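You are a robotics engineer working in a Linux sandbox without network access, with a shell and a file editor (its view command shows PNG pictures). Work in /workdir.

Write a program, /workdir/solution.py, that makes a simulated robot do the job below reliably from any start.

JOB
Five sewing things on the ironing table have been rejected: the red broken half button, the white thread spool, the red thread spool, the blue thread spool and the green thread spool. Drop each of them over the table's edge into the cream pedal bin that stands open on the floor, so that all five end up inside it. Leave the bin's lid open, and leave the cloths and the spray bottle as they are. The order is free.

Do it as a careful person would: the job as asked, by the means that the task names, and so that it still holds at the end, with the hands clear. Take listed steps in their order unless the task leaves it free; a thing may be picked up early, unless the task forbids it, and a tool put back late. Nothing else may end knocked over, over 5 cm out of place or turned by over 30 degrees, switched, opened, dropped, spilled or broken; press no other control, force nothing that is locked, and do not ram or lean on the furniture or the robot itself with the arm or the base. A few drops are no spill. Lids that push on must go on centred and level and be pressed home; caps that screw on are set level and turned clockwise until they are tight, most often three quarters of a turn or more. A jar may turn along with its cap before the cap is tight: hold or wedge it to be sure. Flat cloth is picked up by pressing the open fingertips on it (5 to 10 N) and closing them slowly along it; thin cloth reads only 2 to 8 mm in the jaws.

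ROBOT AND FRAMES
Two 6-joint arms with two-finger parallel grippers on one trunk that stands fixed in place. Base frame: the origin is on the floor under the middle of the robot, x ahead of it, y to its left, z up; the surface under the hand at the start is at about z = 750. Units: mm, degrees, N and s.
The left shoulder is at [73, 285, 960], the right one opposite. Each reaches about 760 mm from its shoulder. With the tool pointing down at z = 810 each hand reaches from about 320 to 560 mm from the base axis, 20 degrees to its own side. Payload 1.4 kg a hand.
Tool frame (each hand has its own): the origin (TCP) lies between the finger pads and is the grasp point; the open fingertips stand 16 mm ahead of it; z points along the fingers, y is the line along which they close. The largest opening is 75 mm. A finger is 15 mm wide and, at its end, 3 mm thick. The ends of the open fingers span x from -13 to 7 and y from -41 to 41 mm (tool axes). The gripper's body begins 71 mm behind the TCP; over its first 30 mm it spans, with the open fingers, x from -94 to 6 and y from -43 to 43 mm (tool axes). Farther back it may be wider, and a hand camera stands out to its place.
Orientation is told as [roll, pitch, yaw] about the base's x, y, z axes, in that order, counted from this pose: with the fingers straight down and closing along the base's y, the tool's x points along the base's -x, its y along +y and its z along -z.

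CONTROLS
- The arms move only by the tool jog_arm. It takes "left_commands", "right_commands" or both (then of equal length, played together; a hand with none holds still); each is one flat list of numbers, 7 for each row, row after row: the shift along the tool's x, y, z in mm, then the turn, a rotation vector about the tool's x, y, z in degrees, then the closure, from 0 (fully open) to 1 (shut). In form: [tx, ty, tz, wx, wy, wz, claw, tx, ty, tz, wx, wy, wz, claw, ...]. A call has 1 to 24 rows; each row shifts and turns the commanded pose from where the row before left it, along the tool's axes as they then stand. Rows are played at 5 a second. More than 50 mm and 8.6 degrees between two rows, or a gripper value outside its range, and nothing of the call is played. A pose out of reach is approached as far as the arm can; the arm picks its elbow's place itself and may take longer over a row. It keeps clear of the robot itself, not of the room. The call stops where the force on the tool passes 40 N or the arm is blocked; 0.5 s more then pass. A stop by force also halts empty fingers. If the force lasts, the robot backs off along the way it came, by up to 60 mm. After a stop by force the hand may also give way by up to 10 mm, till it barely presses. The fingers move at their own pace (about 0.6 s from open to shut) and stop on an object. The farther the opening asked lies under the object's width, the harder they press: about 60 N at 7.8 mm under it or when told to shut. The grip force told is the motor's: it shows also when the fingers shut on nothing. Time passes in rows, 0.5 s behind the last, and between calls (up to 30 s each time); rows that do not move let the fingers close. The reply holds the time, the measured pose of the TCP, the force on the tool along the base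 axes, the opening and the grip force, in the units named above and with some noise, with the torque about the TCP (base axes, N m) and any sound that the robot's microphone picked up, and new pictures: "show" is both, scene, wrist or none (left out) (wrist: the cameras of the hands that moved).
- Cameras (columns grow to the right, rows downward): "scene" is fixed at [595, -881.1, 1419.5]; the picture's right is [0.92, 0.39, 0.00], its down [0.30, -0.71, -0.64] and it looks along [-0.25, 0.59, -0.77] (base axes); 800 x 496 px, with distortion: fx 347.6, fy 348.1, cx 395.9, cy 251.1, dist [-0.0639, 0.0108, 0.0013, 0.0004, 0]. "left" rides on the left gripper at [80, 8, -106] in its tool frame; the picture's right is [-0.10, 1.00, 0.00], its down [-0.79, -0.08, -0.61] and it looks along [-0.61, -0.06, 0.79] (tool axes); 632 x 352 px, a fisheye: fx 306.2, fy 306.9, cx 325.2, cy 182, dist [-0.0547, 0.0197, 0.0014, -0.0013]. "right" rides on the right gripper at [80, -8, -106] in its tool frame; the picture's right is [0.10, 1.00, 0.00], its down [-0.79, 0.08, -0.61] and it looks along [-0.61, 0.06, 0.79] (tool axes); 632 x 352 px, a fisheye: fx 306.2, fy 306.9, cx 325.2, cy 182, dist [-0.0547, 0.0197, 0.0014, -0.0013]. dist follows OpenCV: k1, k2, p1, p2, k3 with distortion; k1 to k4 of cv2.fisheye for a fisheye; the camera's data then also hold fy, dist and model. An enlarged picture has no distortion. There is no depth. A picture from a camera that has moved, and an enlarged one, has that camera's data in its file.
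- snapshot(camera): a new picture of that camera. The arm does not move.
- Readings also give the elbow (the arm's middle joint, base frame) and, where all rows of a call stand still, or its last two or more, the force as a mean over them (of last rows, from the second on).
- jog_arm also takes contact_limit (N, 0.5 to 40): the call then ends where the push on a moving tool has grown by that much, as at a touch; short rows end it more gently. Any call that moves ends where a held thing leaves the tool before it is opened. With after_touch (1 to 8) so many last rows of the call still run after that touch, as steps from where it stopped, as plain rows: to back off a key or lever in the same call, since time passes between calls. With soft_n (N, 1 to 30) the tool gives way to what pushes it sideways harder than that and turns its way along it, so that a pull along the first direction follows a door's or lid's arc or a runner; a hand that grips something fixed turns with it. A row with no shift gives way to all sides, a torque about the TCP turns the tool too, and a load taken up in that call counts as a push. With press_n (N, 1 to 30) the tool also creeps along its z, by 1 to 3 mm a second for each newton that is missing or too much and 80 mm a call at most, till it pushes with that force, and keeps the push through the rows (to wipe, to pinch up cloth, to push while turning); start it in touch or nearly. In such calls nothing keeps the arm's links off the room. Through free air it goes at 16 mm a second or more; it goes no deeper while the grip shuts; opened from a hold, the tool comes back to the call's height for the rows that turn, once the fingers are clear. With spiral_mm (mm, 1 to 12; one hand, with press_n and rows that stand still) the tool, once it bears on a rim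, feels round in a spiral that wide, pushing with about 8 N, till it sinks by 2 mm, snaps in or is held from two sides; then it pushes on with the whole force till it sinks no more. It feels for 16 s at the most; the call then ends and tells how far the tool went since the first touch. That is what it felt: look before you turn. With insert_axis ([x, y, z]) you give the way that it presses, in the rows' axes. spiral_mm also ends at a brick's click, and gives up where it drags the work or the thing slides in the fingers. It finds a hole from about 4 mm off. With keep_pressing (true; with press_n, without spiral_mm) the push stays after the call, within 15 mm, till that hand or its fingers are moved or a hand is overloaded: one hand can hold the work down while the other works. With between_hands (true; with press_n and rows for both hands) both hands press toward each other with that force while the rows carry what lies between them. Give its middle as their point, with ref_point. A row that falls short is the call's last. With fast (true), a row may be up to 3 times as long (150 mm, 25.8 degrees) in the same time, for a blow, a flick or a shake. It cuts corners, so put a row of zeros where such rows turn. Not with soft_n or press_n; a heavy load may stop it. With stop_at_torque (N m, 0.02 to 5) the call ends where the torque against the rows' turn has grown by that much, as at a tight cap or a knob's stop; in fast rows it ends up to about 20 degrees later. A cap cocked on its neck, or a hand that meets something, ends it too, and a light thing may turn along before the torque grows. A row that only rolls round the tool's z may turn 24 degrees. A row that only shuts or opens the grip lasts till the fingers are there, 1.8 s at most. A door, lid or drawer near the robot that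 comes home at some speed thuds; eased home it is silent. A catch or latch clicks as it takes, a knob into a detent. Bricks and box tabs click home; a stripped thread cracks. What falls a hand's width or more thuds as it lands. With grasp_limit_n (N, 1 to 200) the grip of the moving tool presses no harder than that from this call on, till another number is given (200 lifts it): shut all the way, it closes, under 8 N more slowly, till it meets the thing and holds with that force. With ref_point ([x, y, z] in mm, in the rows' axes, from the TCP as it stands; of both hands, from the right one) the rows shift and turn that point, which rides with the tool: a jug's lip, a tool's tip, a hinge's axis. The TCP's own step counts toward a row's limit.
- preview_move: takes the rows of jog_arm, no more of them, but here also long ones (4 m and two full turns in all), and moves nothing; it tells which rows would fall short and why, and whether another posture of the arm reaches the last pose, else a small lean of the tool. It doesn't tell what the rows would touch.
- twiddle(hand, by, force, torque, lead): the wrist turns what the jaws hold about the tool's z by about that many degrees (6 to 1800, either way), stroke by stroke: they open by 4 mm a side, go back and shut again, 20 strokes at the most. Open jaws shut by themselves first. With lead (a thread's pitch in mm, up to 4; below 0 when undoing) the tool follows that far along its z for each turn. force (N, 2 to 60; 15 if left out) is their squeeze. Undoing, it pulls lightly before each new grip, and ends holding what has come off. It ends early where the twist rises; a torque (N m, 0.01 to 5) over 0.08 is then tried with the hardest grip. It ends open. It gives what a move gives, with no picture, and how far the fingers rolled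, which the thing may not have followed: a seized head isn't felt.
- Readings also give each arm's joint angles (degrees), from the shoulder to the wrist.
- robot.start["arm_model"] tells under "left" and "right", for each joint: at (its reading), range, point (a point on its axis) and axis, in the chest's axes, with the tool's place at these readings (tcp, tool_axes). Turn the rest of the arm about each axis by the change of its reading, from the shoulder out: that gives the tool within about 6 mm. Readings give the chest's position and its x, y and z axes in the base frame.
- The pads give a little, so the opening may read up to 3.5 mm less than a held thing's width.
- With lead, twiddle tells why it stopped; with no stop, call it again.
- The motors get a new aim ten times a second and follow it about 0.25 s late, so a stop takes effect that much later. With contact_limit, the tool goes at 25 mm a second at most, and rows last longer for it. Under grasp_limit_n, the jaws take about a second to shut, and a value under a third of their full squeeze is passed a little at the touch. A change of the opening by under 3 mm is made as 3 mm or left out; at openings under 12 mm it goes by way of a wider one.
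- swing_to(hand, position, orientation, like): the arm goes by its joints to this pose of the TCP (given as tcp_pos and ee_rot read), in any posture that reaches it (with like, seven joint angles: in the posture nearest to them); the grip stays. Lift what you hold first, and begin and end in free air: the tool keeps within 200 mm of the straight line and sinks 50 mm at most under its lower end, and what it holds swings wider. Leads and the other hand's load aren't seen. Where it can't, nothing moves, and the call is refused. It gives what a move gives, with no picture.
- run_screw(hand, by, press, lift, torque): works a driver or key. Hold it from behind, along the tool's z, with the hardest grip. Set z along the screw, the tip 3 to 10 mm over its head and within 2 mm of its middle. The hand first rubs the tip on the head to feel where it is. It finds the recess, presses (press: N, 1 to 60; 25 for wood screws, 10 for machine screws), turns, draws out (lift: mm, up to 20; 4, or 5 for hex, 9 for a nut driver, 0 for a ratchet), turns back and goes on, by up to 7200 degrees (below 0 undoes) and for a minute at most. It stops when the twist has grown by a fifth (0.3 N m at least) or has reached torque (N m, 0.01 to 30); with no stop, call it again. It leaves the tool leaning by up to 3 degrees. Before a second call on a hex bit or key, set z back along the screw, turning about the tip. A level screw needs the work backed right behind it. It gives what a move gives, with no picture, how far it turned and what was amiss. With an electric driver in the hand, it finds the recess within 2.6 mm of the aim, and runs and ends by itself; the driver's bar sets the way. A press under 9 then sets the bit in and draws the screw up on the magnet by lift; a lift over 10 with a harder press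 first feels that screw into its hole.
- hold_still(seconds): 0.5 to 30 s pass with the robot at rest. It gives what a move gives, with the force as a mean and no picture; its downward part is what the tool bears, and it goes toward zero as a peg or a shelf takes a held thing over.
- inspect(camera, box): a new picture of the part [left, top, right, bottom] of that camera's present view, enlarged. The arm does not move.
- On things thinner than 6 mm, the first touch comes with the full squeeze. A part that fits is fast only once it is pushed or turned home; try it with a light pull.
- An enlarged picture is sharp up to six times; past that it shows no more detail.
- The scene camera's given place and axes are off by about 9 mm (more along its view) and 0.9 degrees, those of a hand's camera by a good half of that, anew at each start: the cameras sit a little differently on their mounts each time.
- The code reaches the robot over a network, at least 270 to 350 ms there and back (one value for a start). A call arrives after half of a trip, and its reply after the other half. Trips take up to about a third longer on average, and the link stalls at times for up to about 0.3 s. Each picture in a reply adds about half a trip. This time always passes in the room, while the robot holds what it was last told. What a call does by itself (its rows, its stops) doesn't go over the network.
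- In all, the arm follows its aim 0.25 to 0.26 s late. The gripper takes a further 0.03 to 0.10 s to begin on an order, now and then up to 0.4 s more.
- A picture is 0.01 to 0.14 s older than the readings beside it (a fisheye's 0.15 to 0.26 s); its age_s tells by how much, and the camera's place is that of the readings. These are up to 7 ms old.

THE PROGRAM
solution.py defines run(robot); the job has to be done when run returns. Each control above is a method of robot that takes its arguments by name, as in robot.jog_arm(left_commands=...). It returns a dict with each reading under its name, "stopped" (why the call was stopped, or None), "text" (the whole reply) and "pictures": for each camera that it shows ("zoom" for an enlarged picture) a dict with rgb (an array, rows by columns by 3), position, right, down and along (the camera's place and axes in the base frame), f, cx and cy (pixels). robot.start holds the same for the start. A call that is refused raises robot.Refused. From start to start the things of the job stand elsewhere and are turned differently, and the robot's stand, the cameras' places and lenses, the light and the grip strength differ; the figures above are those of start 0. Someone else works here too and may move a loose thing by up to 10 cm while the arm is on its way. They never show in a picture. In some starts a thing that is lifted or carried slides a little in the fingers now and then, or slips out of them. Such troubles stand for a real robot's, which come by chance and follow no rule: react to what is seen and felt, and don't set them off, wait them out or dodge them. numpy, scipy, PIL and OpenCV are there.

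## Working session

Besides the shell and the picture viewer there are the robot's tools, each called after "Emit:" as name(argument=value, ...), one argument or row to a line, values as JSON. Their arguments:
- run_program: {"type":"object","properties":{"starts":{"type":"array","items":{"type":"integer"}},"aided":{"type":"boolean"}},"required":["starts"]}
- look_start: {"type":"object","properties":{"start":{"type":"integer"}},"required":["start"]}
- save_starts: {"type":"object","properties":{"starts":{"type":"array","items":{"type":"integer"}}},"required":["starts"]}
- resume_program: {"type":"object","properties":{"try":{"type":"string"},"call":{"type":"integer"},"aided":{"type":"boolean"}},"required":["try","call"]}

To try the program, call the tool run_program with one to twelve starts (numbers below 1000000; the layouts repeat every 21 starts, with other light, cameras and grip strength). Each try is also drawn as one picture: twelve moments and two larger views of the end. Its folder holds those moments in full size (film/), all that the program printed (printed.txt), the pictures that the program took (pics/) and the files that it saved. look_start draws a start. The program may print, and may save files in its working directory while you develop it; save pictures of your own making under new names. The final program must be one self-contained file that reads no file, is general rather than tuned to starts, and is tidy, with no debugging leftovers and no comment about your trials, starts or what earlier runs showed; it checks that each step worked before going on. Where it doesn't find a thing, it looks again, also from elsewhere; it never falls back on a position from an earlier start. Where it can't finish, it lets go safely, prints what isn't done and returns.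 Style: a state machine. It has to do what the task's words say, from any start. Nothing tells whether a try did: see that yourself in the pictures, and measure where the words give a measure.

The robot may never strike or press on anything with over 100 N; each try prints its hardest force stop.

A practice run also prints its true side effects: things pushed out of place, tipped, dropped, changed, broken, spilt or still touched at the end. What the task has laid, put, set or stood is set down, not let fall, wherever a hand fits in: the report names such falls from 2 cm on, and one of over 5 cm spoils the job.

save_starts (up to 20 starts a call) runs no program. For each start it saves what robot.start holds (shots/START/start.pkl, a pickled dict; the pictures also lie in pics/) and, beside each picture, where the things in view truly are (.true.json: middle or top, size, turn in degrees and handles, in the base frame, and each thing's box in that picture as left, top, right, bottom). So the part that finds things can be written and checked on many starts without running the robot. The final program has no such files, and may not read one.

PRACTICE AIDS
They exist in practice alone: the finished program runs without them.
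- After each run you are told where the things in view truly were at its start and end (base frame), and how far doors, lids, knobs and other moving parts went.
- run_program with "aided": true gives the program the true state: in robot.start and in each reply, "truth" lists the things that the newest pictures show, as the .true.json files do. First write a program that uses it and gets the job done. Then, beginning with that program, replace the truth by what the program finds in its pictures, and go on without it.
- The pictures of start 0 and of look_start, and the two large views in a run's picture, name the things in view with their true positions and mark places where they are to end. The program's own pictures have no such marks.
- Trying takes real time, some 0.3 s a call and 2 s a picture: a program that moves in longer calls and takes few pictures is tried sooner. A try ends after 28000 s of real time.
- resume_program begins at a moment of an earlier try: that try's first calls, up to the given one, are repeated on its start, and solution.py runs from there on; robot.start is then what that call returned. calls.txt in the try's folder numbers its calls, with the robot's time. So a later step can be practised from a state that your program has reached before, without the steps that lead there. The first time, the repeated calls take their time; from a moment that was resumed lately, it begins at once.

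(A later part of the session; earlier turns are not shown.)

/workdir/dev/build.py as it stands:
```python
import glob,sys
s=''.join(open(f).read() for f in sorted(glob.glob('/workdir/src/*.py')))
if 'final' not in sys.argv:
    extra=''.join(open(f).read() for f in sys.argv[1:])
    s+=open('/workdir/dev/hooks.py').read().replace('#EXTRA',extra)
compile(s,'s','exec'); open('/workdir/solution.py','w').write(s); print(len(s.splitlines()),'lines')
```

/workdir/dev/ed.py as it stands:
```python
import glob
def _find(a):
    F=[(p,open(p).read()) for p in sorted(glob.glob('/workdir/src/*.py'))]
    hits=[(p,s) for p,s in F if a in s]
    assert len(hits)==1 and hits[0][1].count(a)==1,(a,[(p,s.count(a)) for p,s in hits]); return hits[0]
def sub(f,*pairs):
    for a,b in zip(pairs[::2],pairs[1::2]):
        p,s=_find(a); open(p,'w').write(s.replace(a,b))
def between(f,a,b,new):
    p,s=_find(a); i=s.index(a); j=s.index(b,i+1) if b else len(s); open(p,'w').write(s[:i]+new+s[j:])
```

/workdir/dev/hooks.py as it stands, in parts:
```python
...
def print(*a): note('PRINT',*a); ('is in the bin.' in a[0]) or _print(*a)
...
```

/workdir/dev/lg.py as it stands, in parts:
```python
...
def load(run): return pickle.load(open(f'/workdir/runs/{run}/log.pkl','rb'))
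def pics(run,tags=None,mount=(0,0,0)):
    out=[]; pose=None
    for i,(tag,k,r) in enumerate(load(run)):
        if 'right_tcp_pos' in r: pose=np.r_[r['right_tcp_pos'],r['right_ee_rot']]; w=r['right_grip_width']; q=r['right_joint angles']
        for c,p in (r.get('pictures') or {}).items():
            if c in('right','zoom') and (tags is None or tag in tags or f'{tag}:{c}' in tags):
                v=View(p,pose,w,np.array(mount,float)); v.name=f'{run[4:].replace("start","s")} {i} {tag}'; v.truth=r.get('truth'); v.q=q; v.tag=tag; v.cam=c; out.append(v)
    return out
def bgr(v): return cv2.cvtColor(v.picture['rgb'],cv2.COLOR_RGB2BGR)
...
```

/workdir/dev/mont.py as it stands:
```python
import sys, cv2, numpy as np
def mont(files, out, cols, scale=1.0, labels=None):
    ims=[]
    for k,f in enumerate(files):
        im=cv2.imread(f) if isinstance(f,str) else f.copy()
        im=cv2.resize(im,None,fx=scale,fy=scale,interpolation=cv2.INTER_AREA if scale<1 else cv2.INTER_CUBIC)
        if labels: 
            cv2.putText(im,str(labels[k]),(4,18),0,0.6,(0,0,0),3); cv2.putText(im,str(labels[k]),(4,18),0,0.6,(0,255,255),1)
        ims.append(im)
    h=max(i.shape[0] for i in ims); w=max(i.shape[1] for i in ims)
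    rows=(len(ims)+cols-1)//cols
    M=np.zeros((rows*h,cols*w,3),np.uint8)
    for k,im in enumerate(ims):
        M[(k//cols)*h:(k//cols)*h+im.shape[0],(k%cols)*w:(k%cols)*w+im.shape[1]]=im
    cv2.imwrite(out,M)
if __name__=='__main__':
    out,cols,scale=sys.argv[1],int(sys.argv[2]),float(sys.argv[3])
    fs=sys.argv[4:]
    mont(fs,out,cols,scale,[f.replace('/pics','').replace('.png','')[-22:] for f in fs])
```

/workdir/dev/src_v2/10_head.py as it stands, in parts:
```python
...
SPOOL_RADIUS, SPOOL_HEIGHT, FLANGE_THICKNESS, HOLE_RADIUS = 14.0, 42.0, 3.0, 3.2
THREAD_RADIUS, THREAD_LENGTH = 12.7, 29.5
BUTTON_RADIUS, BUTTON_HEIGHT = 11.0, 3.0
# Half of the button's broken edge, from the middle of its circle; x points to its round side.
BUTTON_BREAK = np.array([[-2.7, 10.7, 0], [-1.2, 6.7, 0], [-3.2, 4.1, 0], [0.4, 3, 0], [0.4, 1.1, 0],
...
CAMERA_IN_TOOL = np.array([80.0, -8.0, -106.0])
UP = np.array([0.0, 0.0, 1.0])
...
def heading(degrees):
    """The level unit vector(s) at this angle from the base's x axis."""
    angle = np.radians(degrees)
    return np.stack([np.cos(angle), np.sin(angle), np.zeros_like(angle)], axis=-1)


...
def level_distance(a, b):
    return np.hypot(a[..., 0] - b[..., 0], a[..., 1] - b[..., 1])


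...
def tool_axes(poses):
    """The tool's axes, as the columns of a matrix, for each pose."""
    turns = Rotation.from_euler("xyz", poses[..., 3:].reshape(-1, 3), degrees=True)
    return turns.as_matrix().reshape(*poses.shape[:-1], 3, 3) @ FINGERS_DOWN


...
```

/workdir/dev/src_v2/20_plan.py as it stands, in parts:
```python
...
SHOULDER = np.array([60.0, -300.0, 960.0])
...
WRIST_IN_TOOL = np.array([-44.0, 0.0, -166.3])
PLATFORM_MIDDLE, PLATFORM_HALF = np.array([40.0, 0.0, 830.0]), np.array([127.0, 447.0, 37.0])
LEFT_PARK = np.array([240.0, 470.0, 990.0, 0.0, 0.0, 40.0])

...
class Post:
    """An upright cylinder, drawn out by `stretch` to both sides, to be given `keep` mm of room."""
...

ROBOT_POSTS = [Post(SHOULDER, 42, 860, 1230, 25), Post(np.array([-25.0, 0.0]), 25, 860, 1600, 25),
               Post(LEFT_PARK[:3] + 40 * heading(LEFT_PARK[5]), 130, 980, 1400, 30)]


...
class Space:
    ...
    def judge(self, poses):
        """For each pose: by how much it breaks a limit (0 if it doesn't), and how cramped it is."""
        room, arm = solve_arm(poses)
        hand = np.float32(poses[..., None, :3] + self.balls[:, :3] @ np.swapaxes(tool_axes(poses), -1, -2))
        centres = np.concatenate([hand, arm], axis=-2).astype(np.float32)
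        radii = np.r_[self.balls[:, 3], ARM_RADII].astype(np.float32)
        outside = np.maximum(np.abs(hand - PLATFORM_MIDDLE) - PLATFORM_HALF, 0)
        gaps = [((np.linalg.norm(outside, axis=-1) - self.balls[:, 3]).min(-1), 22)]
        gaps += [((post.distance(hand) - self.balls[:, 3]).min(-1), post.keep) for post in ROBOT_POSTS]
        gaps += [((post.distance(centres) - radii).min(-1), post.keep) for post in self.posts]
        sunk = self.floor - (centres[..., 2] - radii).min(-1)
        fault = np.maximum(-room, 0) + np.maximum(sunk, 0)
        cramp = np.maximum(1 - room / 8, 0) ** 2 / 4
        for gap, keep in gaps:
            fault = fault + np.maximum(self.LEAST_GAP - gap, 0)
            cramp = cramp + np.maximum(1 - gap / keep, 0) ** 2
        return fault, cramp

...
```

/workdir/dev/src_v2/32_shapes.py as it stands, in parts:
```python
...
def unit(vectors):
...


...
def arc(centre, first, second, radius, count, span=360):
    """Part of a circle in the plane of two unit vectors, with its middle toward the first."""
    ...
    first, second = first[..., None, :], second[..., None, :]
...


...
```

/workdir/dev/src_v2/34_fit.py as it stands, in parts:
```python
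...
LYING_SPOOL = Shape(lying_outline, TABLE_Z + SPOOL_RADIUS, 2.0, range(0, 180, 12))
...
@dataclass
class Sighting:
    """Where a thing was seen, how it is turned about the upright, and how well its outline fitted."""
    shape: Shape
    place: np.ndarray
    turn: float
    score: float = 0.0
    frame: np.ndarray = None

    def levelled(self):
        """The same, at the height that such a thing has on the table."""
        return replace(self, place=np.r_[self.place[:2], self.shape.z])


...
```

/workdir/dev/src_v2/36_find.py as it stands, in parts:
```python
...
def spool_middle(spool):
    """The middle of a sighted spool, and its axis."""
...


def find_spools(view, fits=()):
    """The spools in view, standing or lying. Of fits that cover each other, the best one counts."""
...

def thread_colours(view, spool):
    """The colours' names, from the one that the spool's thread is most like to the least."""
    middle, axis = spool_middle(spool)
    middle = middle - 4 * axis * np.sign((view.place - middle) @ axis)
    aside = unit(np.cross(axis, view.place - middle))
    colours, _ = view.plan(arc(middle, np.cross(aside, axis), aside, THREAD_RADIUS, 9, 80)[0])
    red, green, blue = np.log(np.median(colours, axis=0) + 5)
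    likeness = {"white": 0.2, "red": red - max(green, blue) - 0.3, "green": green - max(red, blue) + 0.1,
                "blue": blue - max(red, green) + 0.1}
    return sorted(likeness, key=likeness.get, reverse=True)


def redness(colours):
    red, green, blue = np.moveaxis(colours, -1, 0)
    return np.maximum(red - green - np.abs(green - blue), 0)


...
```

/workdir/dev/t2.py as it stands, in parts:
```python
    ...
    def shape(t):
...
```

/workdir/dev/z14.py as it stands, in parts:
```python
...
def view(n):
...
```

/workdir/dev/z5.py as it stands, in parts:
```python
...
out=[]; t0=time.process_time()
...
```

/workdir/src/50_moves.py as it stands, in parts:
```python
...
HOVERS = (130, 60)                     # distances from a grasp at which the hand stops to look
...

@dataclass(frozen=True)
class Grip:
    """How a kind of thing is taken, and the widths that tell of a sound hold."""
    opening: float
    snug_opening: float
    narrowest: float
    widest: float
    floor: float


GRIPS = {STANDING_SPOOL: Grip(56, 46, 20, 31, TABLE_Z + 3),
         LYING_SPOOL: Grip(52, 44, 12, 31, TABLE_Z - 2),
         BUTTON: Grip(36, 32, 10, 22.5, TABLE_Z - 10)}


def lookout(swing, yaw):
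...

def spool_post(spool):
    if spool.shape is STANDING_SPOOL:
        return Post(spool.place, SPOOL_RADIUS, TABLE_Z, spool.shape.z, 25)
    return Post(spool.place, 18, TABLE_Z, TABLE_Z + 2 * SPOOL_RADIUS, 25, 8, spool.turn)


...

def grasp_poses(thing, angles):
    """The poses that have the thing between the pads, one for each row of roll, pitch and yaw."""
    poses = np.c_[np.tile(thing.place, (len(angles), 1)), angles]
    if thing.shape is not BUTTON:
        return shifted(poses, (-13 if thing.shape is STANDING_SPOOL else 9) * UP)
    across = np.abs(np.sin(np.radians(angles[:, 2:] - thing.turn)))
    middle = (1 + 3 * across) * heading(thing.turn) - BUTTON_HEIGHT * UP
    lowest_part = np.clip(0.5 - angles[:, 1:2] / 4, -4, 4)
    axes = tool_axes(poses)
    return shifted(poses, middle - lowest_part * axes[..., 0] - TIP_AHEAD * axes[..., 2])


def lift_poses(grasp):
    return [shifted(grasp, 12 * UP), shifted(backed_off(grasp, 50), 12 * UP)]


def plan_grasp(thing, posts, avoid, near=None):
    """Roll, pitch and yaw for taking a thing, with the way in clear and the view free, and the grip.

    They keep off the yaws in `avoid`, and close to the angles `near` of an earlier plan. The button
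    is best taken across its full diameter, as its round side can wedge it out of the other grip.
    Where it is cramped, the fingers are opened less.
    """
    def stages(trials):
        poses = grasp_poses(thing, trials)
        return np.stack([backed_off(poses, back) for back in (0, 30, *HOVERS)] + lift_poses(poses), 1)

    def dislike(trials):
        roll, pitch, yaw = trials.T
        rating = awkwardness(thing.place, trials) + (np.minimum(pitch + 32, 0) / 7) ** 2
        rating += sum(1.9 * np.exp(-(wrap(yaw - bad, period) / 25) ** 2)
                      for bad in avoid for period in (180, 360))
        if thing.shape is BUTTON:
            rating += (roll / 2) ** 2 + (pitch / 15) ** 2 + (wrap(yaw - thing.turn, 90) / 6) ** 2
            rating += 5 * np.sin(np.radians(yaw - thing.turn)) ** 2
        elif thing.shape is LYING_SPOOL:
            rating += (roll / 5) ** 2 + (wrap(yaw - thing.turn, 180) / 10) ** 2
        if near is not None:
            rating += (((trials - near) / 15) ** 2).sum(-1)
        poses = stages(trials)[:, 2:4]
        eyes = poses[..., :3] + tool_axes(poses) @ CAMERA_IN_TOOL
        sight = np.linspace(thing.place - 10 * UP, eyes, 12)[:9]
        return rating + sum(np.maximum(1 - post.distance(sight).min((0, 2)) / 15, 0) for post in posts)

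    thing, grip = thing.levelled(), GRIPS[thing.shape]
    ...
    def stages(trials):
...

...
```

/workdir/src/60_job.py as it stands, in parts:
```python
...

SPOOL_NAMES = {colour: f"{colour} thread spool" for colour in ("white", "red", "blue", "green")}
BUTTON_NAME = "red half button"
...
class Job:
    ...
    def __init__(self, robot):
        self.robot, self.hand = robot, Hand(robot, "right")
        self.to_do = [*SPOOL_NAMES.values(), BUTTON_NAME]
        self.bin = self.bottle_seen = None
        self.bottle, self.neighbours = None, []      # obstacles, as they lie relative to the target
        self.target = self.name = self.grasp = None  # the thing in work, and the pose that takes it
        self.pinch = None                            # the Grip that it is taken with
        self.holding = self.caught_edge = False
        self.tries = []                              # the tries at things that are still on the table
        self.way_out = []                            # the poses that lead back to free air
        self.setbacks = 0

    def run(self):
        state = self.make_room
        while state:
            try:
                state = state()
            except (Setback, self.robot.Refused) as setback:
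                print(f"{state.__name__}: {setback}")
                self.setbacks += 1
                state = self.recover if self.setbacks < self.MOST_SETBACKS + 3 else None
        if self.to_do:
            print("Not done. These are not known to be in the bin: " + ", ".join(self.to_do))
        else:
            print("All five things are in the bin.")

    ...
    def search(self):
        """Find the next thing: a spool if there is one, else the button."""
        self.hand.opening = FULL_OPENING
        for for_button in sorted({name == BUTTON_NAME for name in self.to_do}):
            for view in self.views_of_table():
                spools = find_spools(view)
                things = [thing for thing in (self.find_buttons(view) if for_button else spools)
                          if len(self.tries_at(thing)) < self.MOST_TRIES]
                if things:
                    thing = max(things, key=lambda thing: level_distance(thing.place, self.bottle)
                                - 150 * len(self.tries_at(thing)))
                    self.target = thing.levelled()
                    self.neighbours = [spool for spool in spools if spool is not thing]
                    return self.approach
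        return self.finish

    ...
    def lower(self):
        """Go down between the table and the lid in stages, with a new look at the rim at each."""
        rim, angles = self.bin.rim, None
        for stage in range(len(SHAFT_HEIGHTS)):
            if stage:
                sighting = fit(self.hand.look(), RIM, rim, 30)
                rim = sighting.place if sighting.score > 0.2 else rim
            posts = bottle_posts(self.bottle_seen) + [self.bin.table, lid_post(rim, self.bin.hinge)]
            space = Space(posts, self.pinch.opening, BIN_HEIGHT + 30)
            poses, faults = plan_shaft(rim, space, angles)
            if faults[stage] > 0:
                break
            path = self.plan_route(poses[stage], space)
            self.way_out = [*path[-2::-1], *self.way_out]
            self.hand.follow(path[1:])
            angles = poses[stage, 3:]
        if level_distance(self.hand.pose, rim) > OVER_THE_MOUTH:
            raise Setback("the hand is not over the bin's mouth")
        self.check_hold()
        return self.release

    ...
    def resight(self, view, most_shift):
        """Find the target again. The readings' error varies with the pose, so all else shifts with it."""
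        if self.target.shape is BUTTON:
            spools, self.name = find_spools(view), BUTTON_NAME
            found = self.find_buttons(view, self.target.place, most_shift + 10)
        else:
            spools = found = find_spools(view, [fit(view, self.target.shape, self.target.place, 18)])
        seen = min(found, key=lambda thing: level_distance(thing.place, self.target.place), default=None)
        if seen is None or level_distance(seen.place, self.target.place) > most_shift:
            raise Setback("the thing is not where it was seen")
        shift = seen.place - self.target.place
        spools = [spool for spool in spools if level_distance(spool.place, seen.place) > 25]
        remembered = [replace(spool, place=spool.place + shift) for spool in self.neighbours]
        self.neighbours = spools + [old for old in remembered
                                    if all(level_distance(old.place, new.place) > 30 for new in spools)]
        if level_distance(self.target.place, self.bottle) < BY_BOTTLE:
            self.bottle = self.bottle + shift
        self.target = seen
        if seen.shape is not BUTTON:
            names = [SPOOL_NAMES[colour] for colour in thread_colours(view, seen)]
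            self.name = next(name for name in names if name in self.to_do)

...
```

View /workdir/view/r135.png

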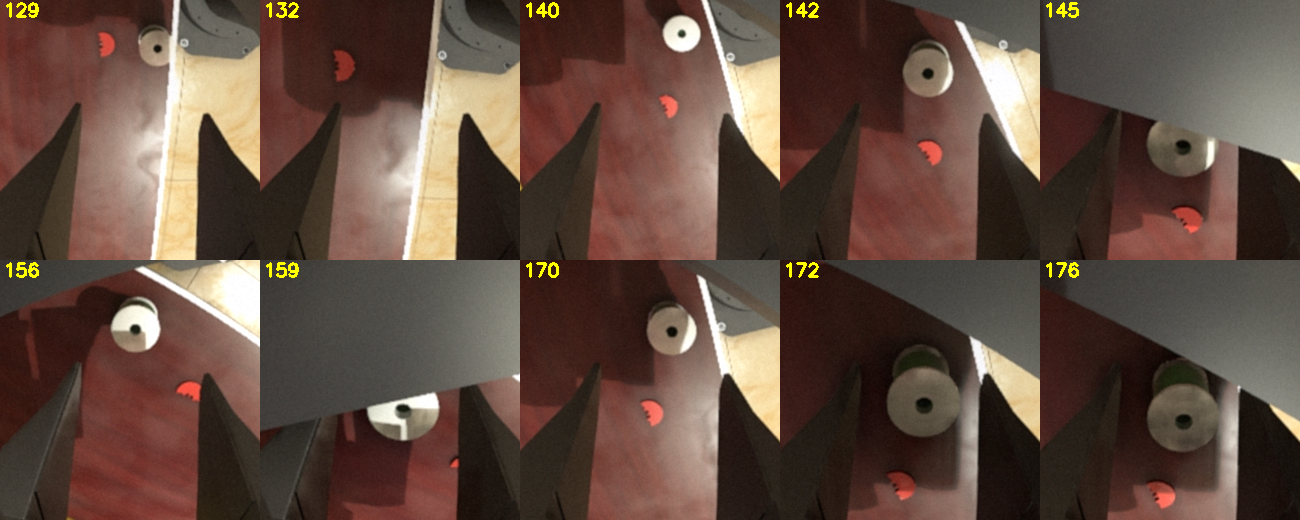

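```bash
cd /workdir/dev; cp -r ../src src_v3; cat > edit.py <<'E'
from ed import *
sub('',
'PLATFORM_MIDDLE, PLATFORM_HALF = np.array([40.0, 0.0, 830.0]), np.array([127.0, 447.0, 37.0])\n','',
'ROBOT_POSTS = [Post(SHOULDER, 42, 860, 1230, 25), Post(np.array([-25.0, 0.0]), 25, 860, 1600, 25),\n'
'               Post(LEFT_PARK[:3] + 40 * heading(LEFT_PARK[5]), 130, 980, 1400, 30)]\n',
'''@dataclass
class Block:
    """A box along the base's axes, to be given `keep` mm of room."""
    middle: np.ndarray
    half: np.ndarray
    keep: float

    def distance(self, points):
        return np.linalg.norm(np.maximum(np.abs(points - self.middle) - self.half, 0), axis=-1)


PLATFORM = Block(np.array([40.0, 0.0, 830.0]), np.array([127.0, 447.0, 37.0]), 22)
ROBOT_PARTS = [PLATFORM, Post(SHOULDER, 42, 860, 1230, 25), Post(np.array([-25.0, 0.0]), 25, 860, 1600, 25),
               Post(LEFT_PARK[:3] + 40 * heading(LEFT_PARK[5]), 130, 980, 1400, 30)]
''',
'''        outside = np.maximum(np.abs(hand - PLATFORM_MIDDLE) - PLATFORM_HALF, 0)
        gaps = [((np.linalg.norm(outside, axis=-1) - self.balls[:, 3]).min(-1), 22)]
        gaps += [((post.distance(hand) - self.balls[:, 3]).min(-1), post.keep) for post in ROBOT_POSTS]
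''','''        gaps = [((part.distance(hand) - self.balls[:, 3]).min(-1), part.keep) for part in ROBOT_PARTS]
''',
'''        poses = stages(trials)[:, 2:4]
        eyes = poses[..., :3] + tool_axes(poses) @ CAMERA_IN_TOOL
        sight = np.linspace(thing.place - 10 * UP, eyes, 12)[:9]
        return rating + sum(np.maximum(1 - post.distance(sight).min((0, 2)) / 15, 0) for post in posts)
''','''        poses = stages(trials)[:, :4]
        eyes = poses[..., :3] + tool_axes(poses) @ CAMERA_IN_TOOL
        sight = np.linspace(thing.place - 10 * UP, eyes, 12)
        rating += 6 * np.maximum(1 - PLATFORM.distance(sight).min((0, 2)) / 15, 0)
        return rating + sum(np.maximum(1 - post.distance(sight[:9, :, 2:]).min((0, 2)) / 15, 0)
                            for post in posts)
''')
E
python edit.py; ls ../shots | tr '\n' ' '; cat > y5.py <<'E'
import glob,numpy as np,pickle,json
np.set_printoptions(precision=0,suppress=True,linewidth=200)
def env(d):
    g={'__name__':'__main__'}; exec(''.join(open(f).read() for f in sorted(glob.glob(d+'/*.py'))),g); return g
old,new=env('/workdir/dev/src_v3'),env('/workdir/src'); P=new['PLATFORM']
def plan(g,kind,xy,turn,B,others=()):
    sh=g[kind]; q=g['Sighting'](sh,np.r_[xy,sh.z],turn)
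    posts=g['bottle_posts'](np.r_[B,908.])+[g['spool_post'](g['Sighting'](g['STANDING_SPOOL'],np.r_[o,792.],0)) for o in others]
    try: a,gr=g['plan_grasp'](q,posts,[])
    except g['Setback']: return None,'X'
    p=g['grasp_poses'](q,a[None])[0]; ps=np.array([g['backed_off'](p,d) for d in(0,30,60,130)])
    eyes=ps[:,:3]+g['tool_axes'](ps)@g['CAMERA_IN_TOOL']; s=P.distance(np.linspace(q.place-[0,0,10],eyes,40)).min()
    sp=g['Space'](posts,gr.opening,gr.floor); hand=ps[:,None,:3]+sp.balls[:,:3]@np.swapaxes(g['tool_axes'](ps),-1,-2)
    return a,f"{a.round().astype(int).tolist()} sight{s:.0f} plat{(P.distance(hand)-sp.balls[:,3]).min():.0f} f{sp.judge(ps)[0].max():.0f}".replace(', ',',')
if __name__=='__main__':
  for kind,turn in(('STANDING_SPOOL',0),('BUTTON',20),('BUTTON',100)):
    for xy in((200,-200),(215,-165),(232,-136),(215,-260),(200,-320),(240,-300),(225,-60)):
        print(kind[:3],xy,turn,plan(old,kind,xy,turn,(389,-440))[1],' => ',plan(new,kind,xy,turn,(389,-440))[1])
E
python y5.py
```

```text
0 1 10 11 12 13 14 15 16 17 18 19 2 20 21 22 23 24 25 26 28 29 3 30 31 32 33 34 35 36 37 38 39 4 5 6 7 8 9 STA (200, -200) 0 [0,12,10] sight0 plat21 f0  =>  [0,25,5] sight14 plat27 f0
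STA (215, -165) 0 [0,12,37] sight18 plat21 f0  =>  [0,12,37] sight18 plat21 f0
STA (232, -136) 0 [0,8,44] sight32 plat22 f0  =>  [0,8,44] sight32 plat22 f0
STA (215, -260) 0 [0,12,14] sight9 plat21 f0  =>  [0,12,27] sight14 plat22 f0
STA (200, -320) 0 [-1,12,7] sight0 plat22 f0  =>  [-2,25,7] sight14 plat27 f0
STA (240, -300) 0 [-1,11,2] sight27 plat22 f0  =>  [-1,11,2] sight27 plat22 f0
STA (225, -60) 0 [1,8,48] sight30 plat22 f0  =>  [1,8,48] sight30 plat22 f0
BUT (200, -200) 20 [0,20,20] sight6 plat15 f0  =>  [0,24,21] sight15 plat19 f0
BUT (215, -165) 20 [0,21,20] sight23 plat19 f0  =>  [0,21,20] sight23 plat19 f0
BUT (232, -136) 20 [0,17,20] sight32 plat20 f0  =>  [0,17,20] sight32 plat20 f0
BUT (215, -260) 20 [0,21,20] sight23 plat19 f0  =>  [0,21,20] sight23 plat19 f0
BUT (200, -320) 20 [0,20,20] sight6 plat15 f0  =>  [0,24,20] sight15 plat19 f0
BUT (240, -300) 20 [0,15,20] sight35 plat20 f0  =>  [0,15,20] sight35 plat20 f0
BUT (225, -60) 20 [0,19,20] sight28 plat19 f0  =>  [0,19,20] sight28 plat19 f0
BUT (200, -200) 100 [0,20,10] sight3 plat15 f0  =>  [0,26,10] sight15 plat20 f0
BUT (215, -165) 100 [-2,15,-74] sight32 plat9 f0  =>  [-2,15,-74] sight32 plat9 f0
BUT (232, -136) 100 [1,-3,93] sight68 plat15 f0  =>  [1,-3,93] sight68 plat15 f0
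BUT (215, -260) 100 [0,21,10] sight21 plat18 f0  =>  [0,21,10] sight21 plat18 f0
BUT (200, -320) 100 [0,20,10] sight3 plat15 f0  =>  [0,26,10] sight15 plat20 f0
BUT (240, -300) 100 [0,-7,-80] sight49 plat25 f0  =>  [0,-7,-80] sight49 plat25 f0
BUT (225, -60) 100 [1,-3,92] sight61 plat10 f0  =>  [1,-3,92] sight61 plat10 f0
```

```bash
cd /workdir/dev; cat > y6.py <<'E'
from lg import *
for n,(c,r),edge in((145,(333,186),((190,129),(450,203))),(159,(333,188),((190,210),(450,153))),(176,(333,200),((190,72),(450,192)))):
    j=json.load(open(f'/workdir/runs/029_start135/pics/{n}_right.json')); A=np.array([j['right'],j['down'],j['along']]).T; C=np.array(j['position'])
    def ray(c,r):
        u=cv2.fisheye.undistortPoints(np.array([[[c,r]]],float),np.array([[j['f'],0,j['cx']],[0,j['fy'],j['cy']],[0,0,1]]),np.array(j['dist']))[0,0]; return A@np.r_[u,1]
    at=lambda d,z:C+d*(z-C[2])/d[2]
    S=at(ray(c,r),792); print(n,'cam',C,'spool',S,'edge at z860',[at(ray(*e),860)[:2] for e in edge],'sight',PLATFORM.distance(np.linspace(S-10*UP,C,12)).min())
E
python y6.py; cat > y7.py <<'E'
from y5 import *
import os
# all layouts: does any first plan change?
n=ch=0
for s in range(21):
    T=json.load(open(glob.glob(f'/workdir/shots/{s}/**/*scene*.true.json',recursive=True)[0]))
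    T=T if isinstance(T,list) else next(v for v in T.values() if isinstance(v,list))
    B=[t['centre'][:2] for t in T if t['name']=='water spray bottle']
    if not B: print(s,'no bottle'); continue
    sp=sorted([t['centre'][:2] for t in T if t['name']=='thread spool'],key=lambda p:-np.hypot(p[0]-B[0][0],p[1]-B[0][1]))
    jobs=[('STANDING_SPOOL',p,0,sp[i+1:]) for i,p in enumerate(sp)]+[('BUTTON',t['centre'][:2],t['yaw']+90,[]) for t in T if 'button' in t['name']]
    for kind,p,turn,o in jobs:
        (a,x),(b,y)=plan(old,kind,p,turn,B[0],o),plan(new,kind,p,turn,B[0],o); n+=1
        if a is None or b is None or np.abs(a-b).max()>2: ch+=1; print(s,kind[:3],p,x,'=>',y)
print(n,'plans',ch,'changed')
E
python y7.py
```

```text
145 cam [ 134.6 -193.8  898.8] spool [ 191.8 -171.8  792. ] edge at z860 [array([ 153.3, -208.4]), array([ 152.1, -166.9])] sight 0.0
159 cam [ 133.9 -165.1  900. ] spool [ 194.4 -174.4  792. ] edge at z860 [array([ 155., -193.]), array([ 154.5, -149.9])] sight 0.0
176 cam [ 143.8 -210.3  897.2] spool [ 191.1 -172.7  792. ] edge at z860 [array([ 153.8, -222.2]), array([ 150.8, -182.1])] sight 0.0
8 STA [228.0, -206.0] [-7,6,9] sight8 plat15 f0 => [-8,10,8] sight15 plat20 f0
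105 plans 1 changed
```

```bash
cd /workdir/dev; cat > edit.py <<'E'
from ed import *
sub('',
'''        poses = stages(trials)[:, :4]
        eyes = poses[..., :3] + tool_axes(poses) @ CAMERA_IN_TOOL
        sight = np.linspace(thing.place - 10 * UP, eyes, 12)
        rating += 6 * np.maximum(1 - PLATFORM.distance(sight).min((0, 2)) / 15, 0)
        return rating + sum(np.maximum(1 - post.distance(sight[:9, :, 2:]).min((0, 2)) / 15, 0)
                            for post in posts)
''','''        way_in = stages(trials)[:, :4]
        rating += 6 * hiding([PLATFORM], thing, way_in)
        return rating + hiding(posts, thing, way_in[:, -len(HOVERS):])
''',
'def plan_grasp(thing, posts, avoid, near=None):\n',
'''def hiding(obstacles, thing, poses):
    """For each row of poses: how much the obstacles come between the camera and a thing, up to 1 each."""
    eyes = poses[..., :3] + tool_axes(poses) @ CAMERA_IN_TOOL
    sight = np.linspace(thing.place - 10 * UP, eyes, 12)[:9]
    return sum(np.maximum(1 - obstacle.distance(sight).min((0, 2)) / 15, 0) for obstacle in obstacles)


def plan_grasp(thing, posts, avoid, near=None):
''')
E
python edit.py; python y7.py; cat > y8.py <<'E'
from y5 import *
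for kind,turn in(('STANDING_SPOOL',0),('BUTTON',20),('BUTTON',100)):
    for xy in((192,-172),(185,-250),(200,-320),(180,-150)):
        print(kind[:3],xy,turn,plan(old,kind,xy,turn,(389,-440))[1],' => ',plan(new,kind,xy,turn,(389,-440))[1])
E
python y8.py; sed -i 's/plat=(np.linalg.norm.*/plat=(PLATFORM.distance(hand)-sp.balls[:,3]).min()/' z19.py; python z19.py | head -4; python build.py
```

```text
8 STA [228.0, -206.0] [-7,6,9] sight8 plat15 f0 => [-8,9,8] sight12 plat18 f0
105 plans 1 changed
STA (192, -172) 0 [-1,9,0] sight0 plat19 f0  =>  [0,30,0] sight15 plat23 f0
STA (185, -250) 0 [-5,15,2] sight0 plat15 f0  =>  [0,35,0] sight15 plat17 f0
STA (200, -320) 0 [-1,12,7] sight0 plat22 f0  =>  [-2,25,7] sight14 plat27 f0
STA (180, -150) 0 [0,11,0] sight0 plat10 f0  =>  [1,37,0] sight13 plat13 f0
BUT (192, -172) 20 [0,20,20] sight0 plat15 f0  =>  [0,27,20] sight14 plat20 f0
BUT (185, -250) 20 [0,17,17] sight0 plat13 f0  =>  [0,32,19] sight15 plat22 f0
BUT (200, -320) 20 [0,20,20] sight6 plat15 f0  =>  [0,23,20] sight13 plat18 f0
BUT (180, -150) 20 [0,15,15] sight0 plat9 f0  =>  [0,35,18] sight14 plat20 f0
BUT (192, -172) 100 [0,20,10] sight0 plat15 f0  =>  [0,29,11] sight14 plat21 f0
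BUT (185, -250) 100 [0,17,9] sight0 plat13 f0  =>  [0,33,9] sight15 plat23 f0
BUT (200, -320) 100 [0,20,10] sight3 plat15 f0  =>  [0,25,10] sight13 plat19 f0
BUT (180, -150) 100 [0,13,6] sight0 plat9 f0  =>  [0,36,9] sight14 plat23 f0
(276, -393) 88 [-17,11,83] o46 b18 p29 r6 | [-16,27,62] o46 b14 p58 r23 | [-17,9,93] o46 b20 p23 r4 | [-27,9,38] o46 b13 p20 r18 0.4s
(281.7, -400) 78 [-20,30,83] o46 b8 p23 r6 | [-20,30,83] o46 b8 p23 r6 | [-22,29,56] o46 b4 p64 r24 | [-19,10,96] o46 b12 p18 r2 0.4s
(281.6, -399.6) 73 [-20,30,86] o46 b3 p16 r5 | [-20,30,86] o46 b3 p16 r5 | [-20,30,86] o46 b3 p16 r4 | [-20,30,86] o46 b3 p16 r5 0.4s
(283.5, -403) 85 [-19,11,84] o46 b15 p33 r6 | [-18,28,60] o46 b11 p66 r25 | [-18,9,93] o46 b18 p26 r4 | [-28,7,37] o46 b11 p19 r18 0.5s
1380 lines
```

Emit:
resume_program(
  try="029_start135",
  call=106,
)

```text
start 135: the program ran to its end; ended at 937 s after 199 calls; force stops 0; side effects: none; picture: runs/030_start135/film.png
truly, at the start (base frame, mm): thread spool middle [276.0, -393.0, 771.0], turned 129.0 degrees; pedal bin middle [260.0, -590.0, 172.0], turned 148.0 degrees; thread spool middle [421.0, -203.0, 771.0], turned -161.0 degrees; thread spool middle [299.0, -192.0, 771.0], turned 52.0 degrees; thread spool middle [232.0, -136.0, 771.0], turned 82.0 degrees; broken half button middle [265.0, -162.0, 752.0], turned 49.0 degrees; water spray bottle trigger middle [375.0, -467.0, 930.0], turned to -0.0 degrees (shut 0.0, open 20.0); water spray bottle middle [354.0, -445.0, 862.0], turned 135.0 degrees; yellow duster middle [435.0, -363.0, 753.0], its own corners [[438.0, -263.0, 753.0], [339.0, -357.0, 754.0], [430.0, -460.0, 753.0], [529.0, -365.0, 755.0]], 100% lying open; blue tray cloth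 middle [525.0, -473.0, 752.0], its own corners [[544.0, -359.0, 751.0], [535.0, -368.0, 752.0], [543.0, -368.0, 753.0], [548.0, -372.0, 753.0]], 26% lying open
truly, at the end (base frame, mm): thread spool middle [335.0, -570.0, 38.0], turned -111.0 degrees; pedal bin middle [260.0, -590.0, 172.0], turned 148.0 degrees; thread spool middle [313.0, -637.0, 38.0], turned 19.0 degrees; thread spool middle [322.0, -671.0, 45.0], turned 95.0 degrees; thread spool middle [264.0, -586.0, 38.0], turned 48.0 degrees; broken half button middle [364.0, -589.0, 26.0], turned -30.0 degrees; water spray bottle trigger middle [375.0, -467.0, 930.0], turned to -0.0 degrees (shut 0.0, open 20.0); water spray bottle middle [354.0, -445.0, 862.0], turned 135.0 degrees; yellow duster middle [435.0, -363.0, 753.0], its own corners [[438.0, -263.0, 753.0], [339.0, -357.0, 754.0], [430.0, -460.0, 753.0], [529.0, -365.0, 755.0]], 100% lying open; blue tray cloth middle [525.0, -473.0, 752.0], its own corners [[544.0, -359.0, 751.0], [535.0, -368.0, 752.0], [543.0, -368.0, 753.0], [548.0, -372.0, 753.0]], 26% lying open
truly, parts that move: water spray bottle trigger turns from 0 (shut) to 20 (open) degrees: -0 at the start, -0 to -0 on the way, -0 at the end; pedal bin lid turns from 0 (shut) to 94 (open) degrees: 94 at the start, 94 to 94 on the way, 94 at the end; pedal turns from 0 (shut) to 6 (open) degrees: -0 at the start, -0 to -0 on the way, -0 at the end
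approach: the thing is not where it was seen
approach: the thing is not where it was seen
Not done. These are not known to be in the bin: red thread spool, blue thread spool, green thread spool
t 936.6 calls 200
```

```bash
cd /workdir/runs/030_start135; n=$(grep -n "STATE approach" log.txt | head -1 | cut -d: -f1); sed -n "$((n-1)),$((n+62))p" log.txt | grep -v "snapshot\|find_bottle" | cut -c1-150; grep -n "PRINT" log.txt | cut -c1-100; cd ../../dev; cat > y9.py <<'E'
from lg import *
P=pics('030_start135',['approach:right','straddle_spool:right'])[:10]
ims=[]
for v in P:
    im=np.uint8(255*(bgr(v)[30:290,190:450]/255.)**0.7); cv2.putText(im,v.name[5:],(3,16),0,0.5,(0,255,255),1); ims.append(im)
while len(ims)<10: ims.append(0*ims[0])
cv2.imwrite('/workdir/view/r135.png',np.vstack([np.hstack(ims[:5]),np.hstack(ims[5:])]))
E
python y9.py
```

```text
  > find_spools ['s[ 207.  -181.2  796.2] t0 s0.63']
STATE approach
  > plan_grasp [ 0.6 18.7 22.1] o56
   #21 t=360.7 [ 245.1 -168.7  904.5    1.    18.6   22.4] F [-3.9, -3.3, -0.3] w 56.0  
  > fit standing_outline [ 207.  -181.2  792. ] -> s[ 198.4 -175.1  799.7] t-1 s0.80
  > find_spools ['s[ 198.4 -175.1  799.7] t-1 s0.80']
  > plan_grasp [ 0.9 25.  12.7] o56
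   #23 t=367.4 [ 225.1 -168.7  843.9    1.5   24.6   13.5] F [-4.6, -2.4, 0.4] w 56.0  
  > fit standing_outline [ 198.4 -175.1  799.7] -> s[ 194.8 -177.   791.2] t-0 s0.81
  > find_spools ['s[ 194.9 -176.9  790.8] t-0 s0.81']
STATE straddle_spool
   #25 t=374.8 [ 196.4 -176.8  778.9    0.9   24.7   12.3] F [0.6, -0.3, 1.8] w 56.0  
  > fit standing_outline [ 194.9 -176.9  790.8] -> s[ 190.6 -178.6  789.1] t0 s0.87
   #27 t=377.0 [ 190.5 -179.1  775.4    0.8   25.2   12.4] F [1.6, -1.3, 0.8] w 56.0  
  > fit standing_outline [ 190.6 -178.6  789.1] -> s[ 190.5 -178.4  788.5] t-1 s0.82
STATE grip
   #29 t=380.7 [ 188.4 -178.2  774.2    1.    25.4   12.6] F [0.2, 1.0, 0.0] w 25.8  
   #30 t=382.0 [ 188.3 -178.2  774.2    1.    25.4   12.6] F [1.5, -0.3, 0.3] w 25.8  
   #31 t=383.6 [ 188.2 -178.1  774.2    1.    25.4   12.7] F [1.7, 0.7, 0.5] w 25.6  
   #32 t=384.9 [ 188.2 -178.1  774.2    1.    25.4   12.7] F [0.9, 0.7, -0.2] w 25.6  
   #33 t=387.2 [ 208.6 -172.8  830.7    1.3   25.5   12.6] F [-0.2, 0.1, -2.8] w 25.6  
STATE carry
   #34 t=396.6 [ 423.7 -314.5  813.6   11.9   18.7   94.9] F [-6.3, -1.5, 0.0] w 25.6  
   #35 t=401.6 [ 277.5 -624.1  835.2    0.4   14.9  -19.5] F [-2.9, 3.2, -0.2] w 25.6  
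  > fit rim_outline [ 266. -622.  345.] -> r[ 270.6 -624.8  349.6] t1 s0.66
  > find_rim ('r[ 270.6 -624.8  349.6] t1 s0.66', 0.93)
STATE lower
  > plan_shaft [ 269.2 -614.5  650.    -0.3   -8.6  -44.6] [0. 0. 0.]
   #37 t=404.8 [ 272.3 -613.5  652.1   -0.3   -8.6  -44. ] F [1.3, 0.6, 2.7] w 25.6  
  > fit rim_outline [ 270.6 -624.8  349.6] -> r[ 254.6 -627.5  369.2] t1 s0.36
  > plan_shaft [ 257.3 -619.1  650.    -0.7   -8.1  -44.8] [0. 0. 0.]
   #39 t=407.5 [ 261.  -616.3  541.2   -0.4   -8.   -44.8] F [-0.8, 2.8, 2.7] w 25.6  
  > fit rim_outline [ 254.6 -627.5  369.2] -> r[ 255.8 -620.   349.8] t-1 s0.45
  > plan_shaft [ 259.2 -612.3  650.    -0.6   -7.3  -44.9] [0. 0. 0.]
   #41 t=410.1 [ 262.  -612.   440.3   -0.3   -7.5  -44.8] F [-2.6, 3.8, 7.5] w 25.6  
STATE release
   #42 t=411.3 [ 262.5 -612.   440.5   -0.3   -7.4  -44.7] F [-1.3, 1.9, 2.9] w 55.7  {'heard': 'thud'}
   #43 t=413.1 [ 262.5 -612.   440.4   -0.3   -7.4  -44.7] F [-2.3, 2.5, 3.4] w 55.7  
PRINT The white thread spool is in the bin.
   #44 t=416.9 [ 275.8 -625.1  833.2    0.7   14.7  -20.5] F [-7.1, 8.4, -0.5] w 55.7  
STATE search
   #45 t=425.4 [ 256.  -379.5 1015.1    0.8    0.1  -21.9] F [-4.2, 2.1, -4.2] w 74.7  
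  > find_spools []
   #47 t=432.8 [ 261.9 -246.7 1014.6    0.7    0.1   14.3] F [-4.8, -1.9, -3.2] w 74.7  
  > find_spools []
   #49 t=439.4 [ 208.5 -153.7 1016.2    0.7   -0.4   49.6] F [-1.1, -1.9, -2.8] w 74.7  
  > find_spools []
   #51 t=447.0 [ 242.3 -195.8 1016.5    0.5    0.     0.4] F [-0.6, 0.4, -0.1] w 74.7  
  > find_spools []
   #53 t=454.9 [ 269.8 -262.5 1015.3    0.4   -0.2   59.7] F [2.2, 2.4, 1.5] w 74.7  
  > find_spools []
94:PRINT The white thread spool is in the bin.
143:PRINT approach: the thing is not where it was seen
181:PRINT approach: the thing is not where it was seen
306:PRINT The red half button is in the bin.
360:PRINT Not done. These are not known to be in the bin: red thread spool, blue thread spool, green
```

View /workdir/view/r135.png

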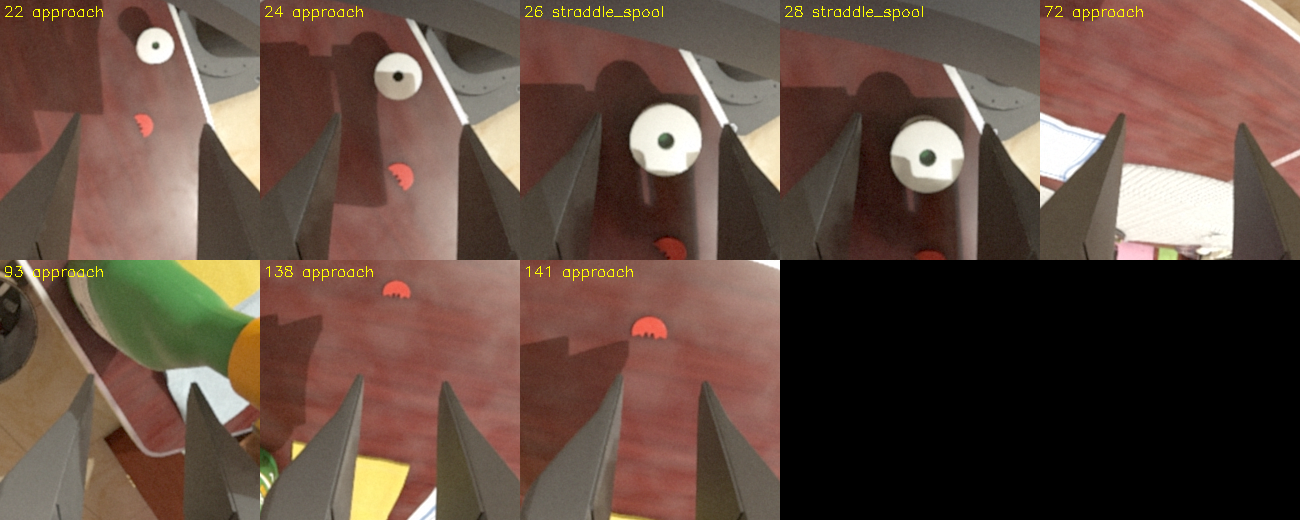

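```bash
cd /workdir/dev; sed -n '134,143p;172,181p' ../runs/030_start135/log.txt | grep -v snapshot | cut -c1-150; cat > y10.py <<'E'
from lg import *
import re
# every spool sighting in search views of the logged runs, with the angle at which the flange is seen
for run in sys.argv[1:]:
    txt=open(f'/workdir/runs/{run}/log.txt').read(); mount=np.array(re.search(r'find_mount \[(.*?)\]',txt).group(1).split(),float)
    for v in pics(run,['search:right','approach:right'],mount):
        for s in find_spools(v):
            sn=abs(unit(v.place-s.place)@s.frame[:,2])
            if sn<0.36 or s.shape is LYING_SPOOL or s.score<0.4: print(v.name,s.shape.outline.__name__[:3],s.place,f'score{s.score:.2f} sin{sn:.2f} d{np.linalg.norm(v.place-s.place):.0f}')
E
python y10.py 030_start135 020_start135 020_start156 019_start135 2>&1 | tail -30
```

```text
   #69 t=522.0 [438.8 -35.7 914.    0.3  -7.3  35.1] F [-12.2, -8.0, -2.6] w 74.7  
  > find_spools ['l[467.6  70.1 748.9] t161 s0.43']
STATE approach
  > plan_grasp [  1.4 -26.4 -16.9] o52
   #71 t=529.9 [413.9  84.2 897.    2.8 -26.1 -17.4] F [-4.8, -6.0, -0.3] w 51.7  
  > fit lying_outline [467.6  70.1 764. ] -> l[474.2  48.5 738.9] t46 s0.13
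  > find_spools []
PRINT approach: the thing is not where it was seen
   #90 t=600.8 [ 256.8 -307.8  890.2    0.7  -29.4  -49.9] F [-3.7, -3.6, -2.4] w 74.7  
  > find_spools ['l[ 372.5 -466.   781.2] t44 s0.44']
STATE approach
  > plan_grasp [ 27.    3.  -71.2] o44
   #92 t=613.3 [ 317.2 -490.5  885.9   27.1    3.9  -71.4] F [0.8, -2.6, -0.9] w 43.5  
  > fit lying_outline [ 372.5 -466.   764. ] -> l[ 389.2 -488.7  759.7] t144 s0.32
  > find_spools []
PRINT approach: the thing is not where it was seen
s135 70 search lyi [467.7  70.2 748.8] score0.43 sin0.80 d321
s135 91 search lyi [ 372.1 -465.6  781.5] score0.44 sin0.45 d350
s135 18 search sta [ 304.3 -197.3  786.2] score0.37 sin0.90 d388
s135 42 search sta [ 232.  -151.1  794.2] score0.32 sin0.83 d387
s135 18 search sta [ 303.7 -197.6  786.8] score0.37 sin0.90 d386
s135 44 search sta [ 232.8 -148.   789.8] score0.32 sin0.83 d392
s135 104 approach lyi [ 507.8 -605.8  748.1] score0.50 sin0.62 d428
s135 116 approach lyi [ 493.8 -591.2  764.3] score0.52 sin0.62 d398
s135 128 approach lyi [ 506.  -604.4  749.9] score0.52 sin0.62 d421
```

```bash
cd /workdir/dev; cat > edit.py <<'E'
from ed import *
between('','def thread_colours(view, spool):','def redness(colours):','''def colour_votes(view, spool):
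    """How much the spool's thread is like each of THREAD_COLOURS. A view along its axis counts for little."""
    middle, axis = spool_middle(spool)
    middle = middle - 4 * axis * np.sign((view.place - middle) @ axis)
    across = np.cross(axis, unit(view.place - middle))
    aside = unit(across)
    colours, _ = view.plan(arc(middle, np.cross(aside, axis), aside, THREAD_RADIUS, 9, 80)[0])
    red, green, blue = np.log(np.median(colours, axis=0) + 5)
    likeness = [0.2, red - max(green, blue) - 0.3, green - max(red, blue) + 0.1, blue - max(red, green) + 0.1]
    return (across @ across) / np.linalg.norm(view.place - middle) * np.array(likeness)


''')
sub('',
'THREAD_RADIUS, THREAD_LENGTH = 12.7, 29.5\n','THREAD_RADIUS, THREAD_LENGTH = 12.7, 29.5\nTHREAD_COLOURS = ("white", "red", "green", "blue")\n',
'SPOOL_NAMES = {colour: f"{colour} thread spool" for colour in ("white", "red", "blue", "green")}','SPOOL_NAMES = [f"{colour} thread spool" for colour in THREAD_COLOURS]',
'[*SPOOL_NAMES.values(), BUTTON_NAME]','[*SPOOL_NAMES, BUTTON_NAME]',
'        self.holding = self.caught_edge = False\n','        self.votes = None                            # for a spool, the votes on its colour\n        self.holding = self.caught_edge = False\n',
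'                    self.target = thing.levelled()\n','                    self.target = thing.levelled()\n                    self.votes = None if for_button else colour_votes(view, thing)\n',
'            names = [SPOOL_NAMES[colour] for colour in thread_colours(view, seen)]\n',
'            self.votes += colour_votes(view, seen)\n            names = [SPOOL_NAMES[index] for index in np.argsort(-self.votes)]\n')
E
python edit.py; cat > y11.py <<'E'
from lg import *
import re
for run in sys.argv[1:]:
    txt=open(f'/workdir/runs/{run}/log.txt').read(); mount=np.array(re.search(r'find_mount \[(.*?)\]',txt).group(1).split(),float)
    P=pics(run,['search:right','approach:right','straddle_spool:right','release'],mount); out=[]
    said=re.findall(r'PRINT The (\w+) thread spool is in',txt); L=load(run)
    for i,v in enumerate(P):
        if v.tag=='straddle_spool' and P[i-1].tag=='approach' and P[i-3].tag=='search':
            n=int(v.name.split()[1]); nxt=next(t for t,_,_ in L[n:] if t!='straddle_spool')
            if nxt!='grip': continue
            vs=[]
            for u in P[i-3:i]:
                s=min(find_spools(u),key=lambda s:level_distance(s.place,v.pose),default=None)
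                vs.append(colour_votes(u,s) if s else np.zeros(4))
            out.append(''.join(THREAD_COLOURS[x.argmax()][0] for x in vs)+'>'+THREAD_COLOURS[sum(vs).argmax()][0])
    print(run,out,[s[0] for s in said])
E
python y11.py 030_start135 020_start156 020_start177 020_start198 027_start46 027_start42 027_start43 027_start56 014_start45 014_start50 015_start44 015_start47 015_start53 019_start114
```

```text
030_start135 ['www>w'] ['w']
020_start156 ['bbb>b', 'rrr>r', 'www>w', 'www>w'] ['b', 'r', 'w', 'g']
020_start177 ['www>w', 'bww>w', 'rrr>r', 'www>w'] ['w', 'b', 'r', 'g']
020_start198 ['bbb>b', 'rrr>r', 'www>w', 'www>w'] ['b', 'r', 'w', 'g']
027_start46 ['bbb>b', 'ggg>g', 'rrr>r', 'www>w'] ['b', 'g', 'r', 'w']
027_start42 ['rrr>r', 'bbb>b', 'ggg>g', 'www>w'] ['r', 'b', 'g', 'w']
027_start43 ['rrr>r', 'bbb>b', 'gwg>g', 'www>w'] ['r', 'b', 'g', 'w']
027_start56 ['rrr>r', 'gwg>g', 'bwb>b', 'www>w'] ['r', 'g', 'b', 'w']
014_start45 ['bbb>b', 'rrr>r', 'www>w', 'ggg>g'] ['b', 'r', 'w', 'g']
014_start50 ['rrr>r', 'www>w', 'gwg>g', 'www>w'] ['r', 'w', 'g', 'b']
015_start44 ['bbb>b', 'www>w', 'ggg>g', 'rrr>r'] ['b', 'w', 'g', 'r']
015_start47 ['rrr>r', 'bbb>b', 'www>w', 'gwg>g'] ['r', 'b', 'w', 'g']
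015_start53 ['rrr>r', 'bbb>b', 'gwg>g', 'www>w'] ['r', 'b', 'g', 'w']
019_start114 ['bwb>b', 'rrr>r', 'www>w', 'wwg>g'] ['b', 'r', 'w', 'g']
```

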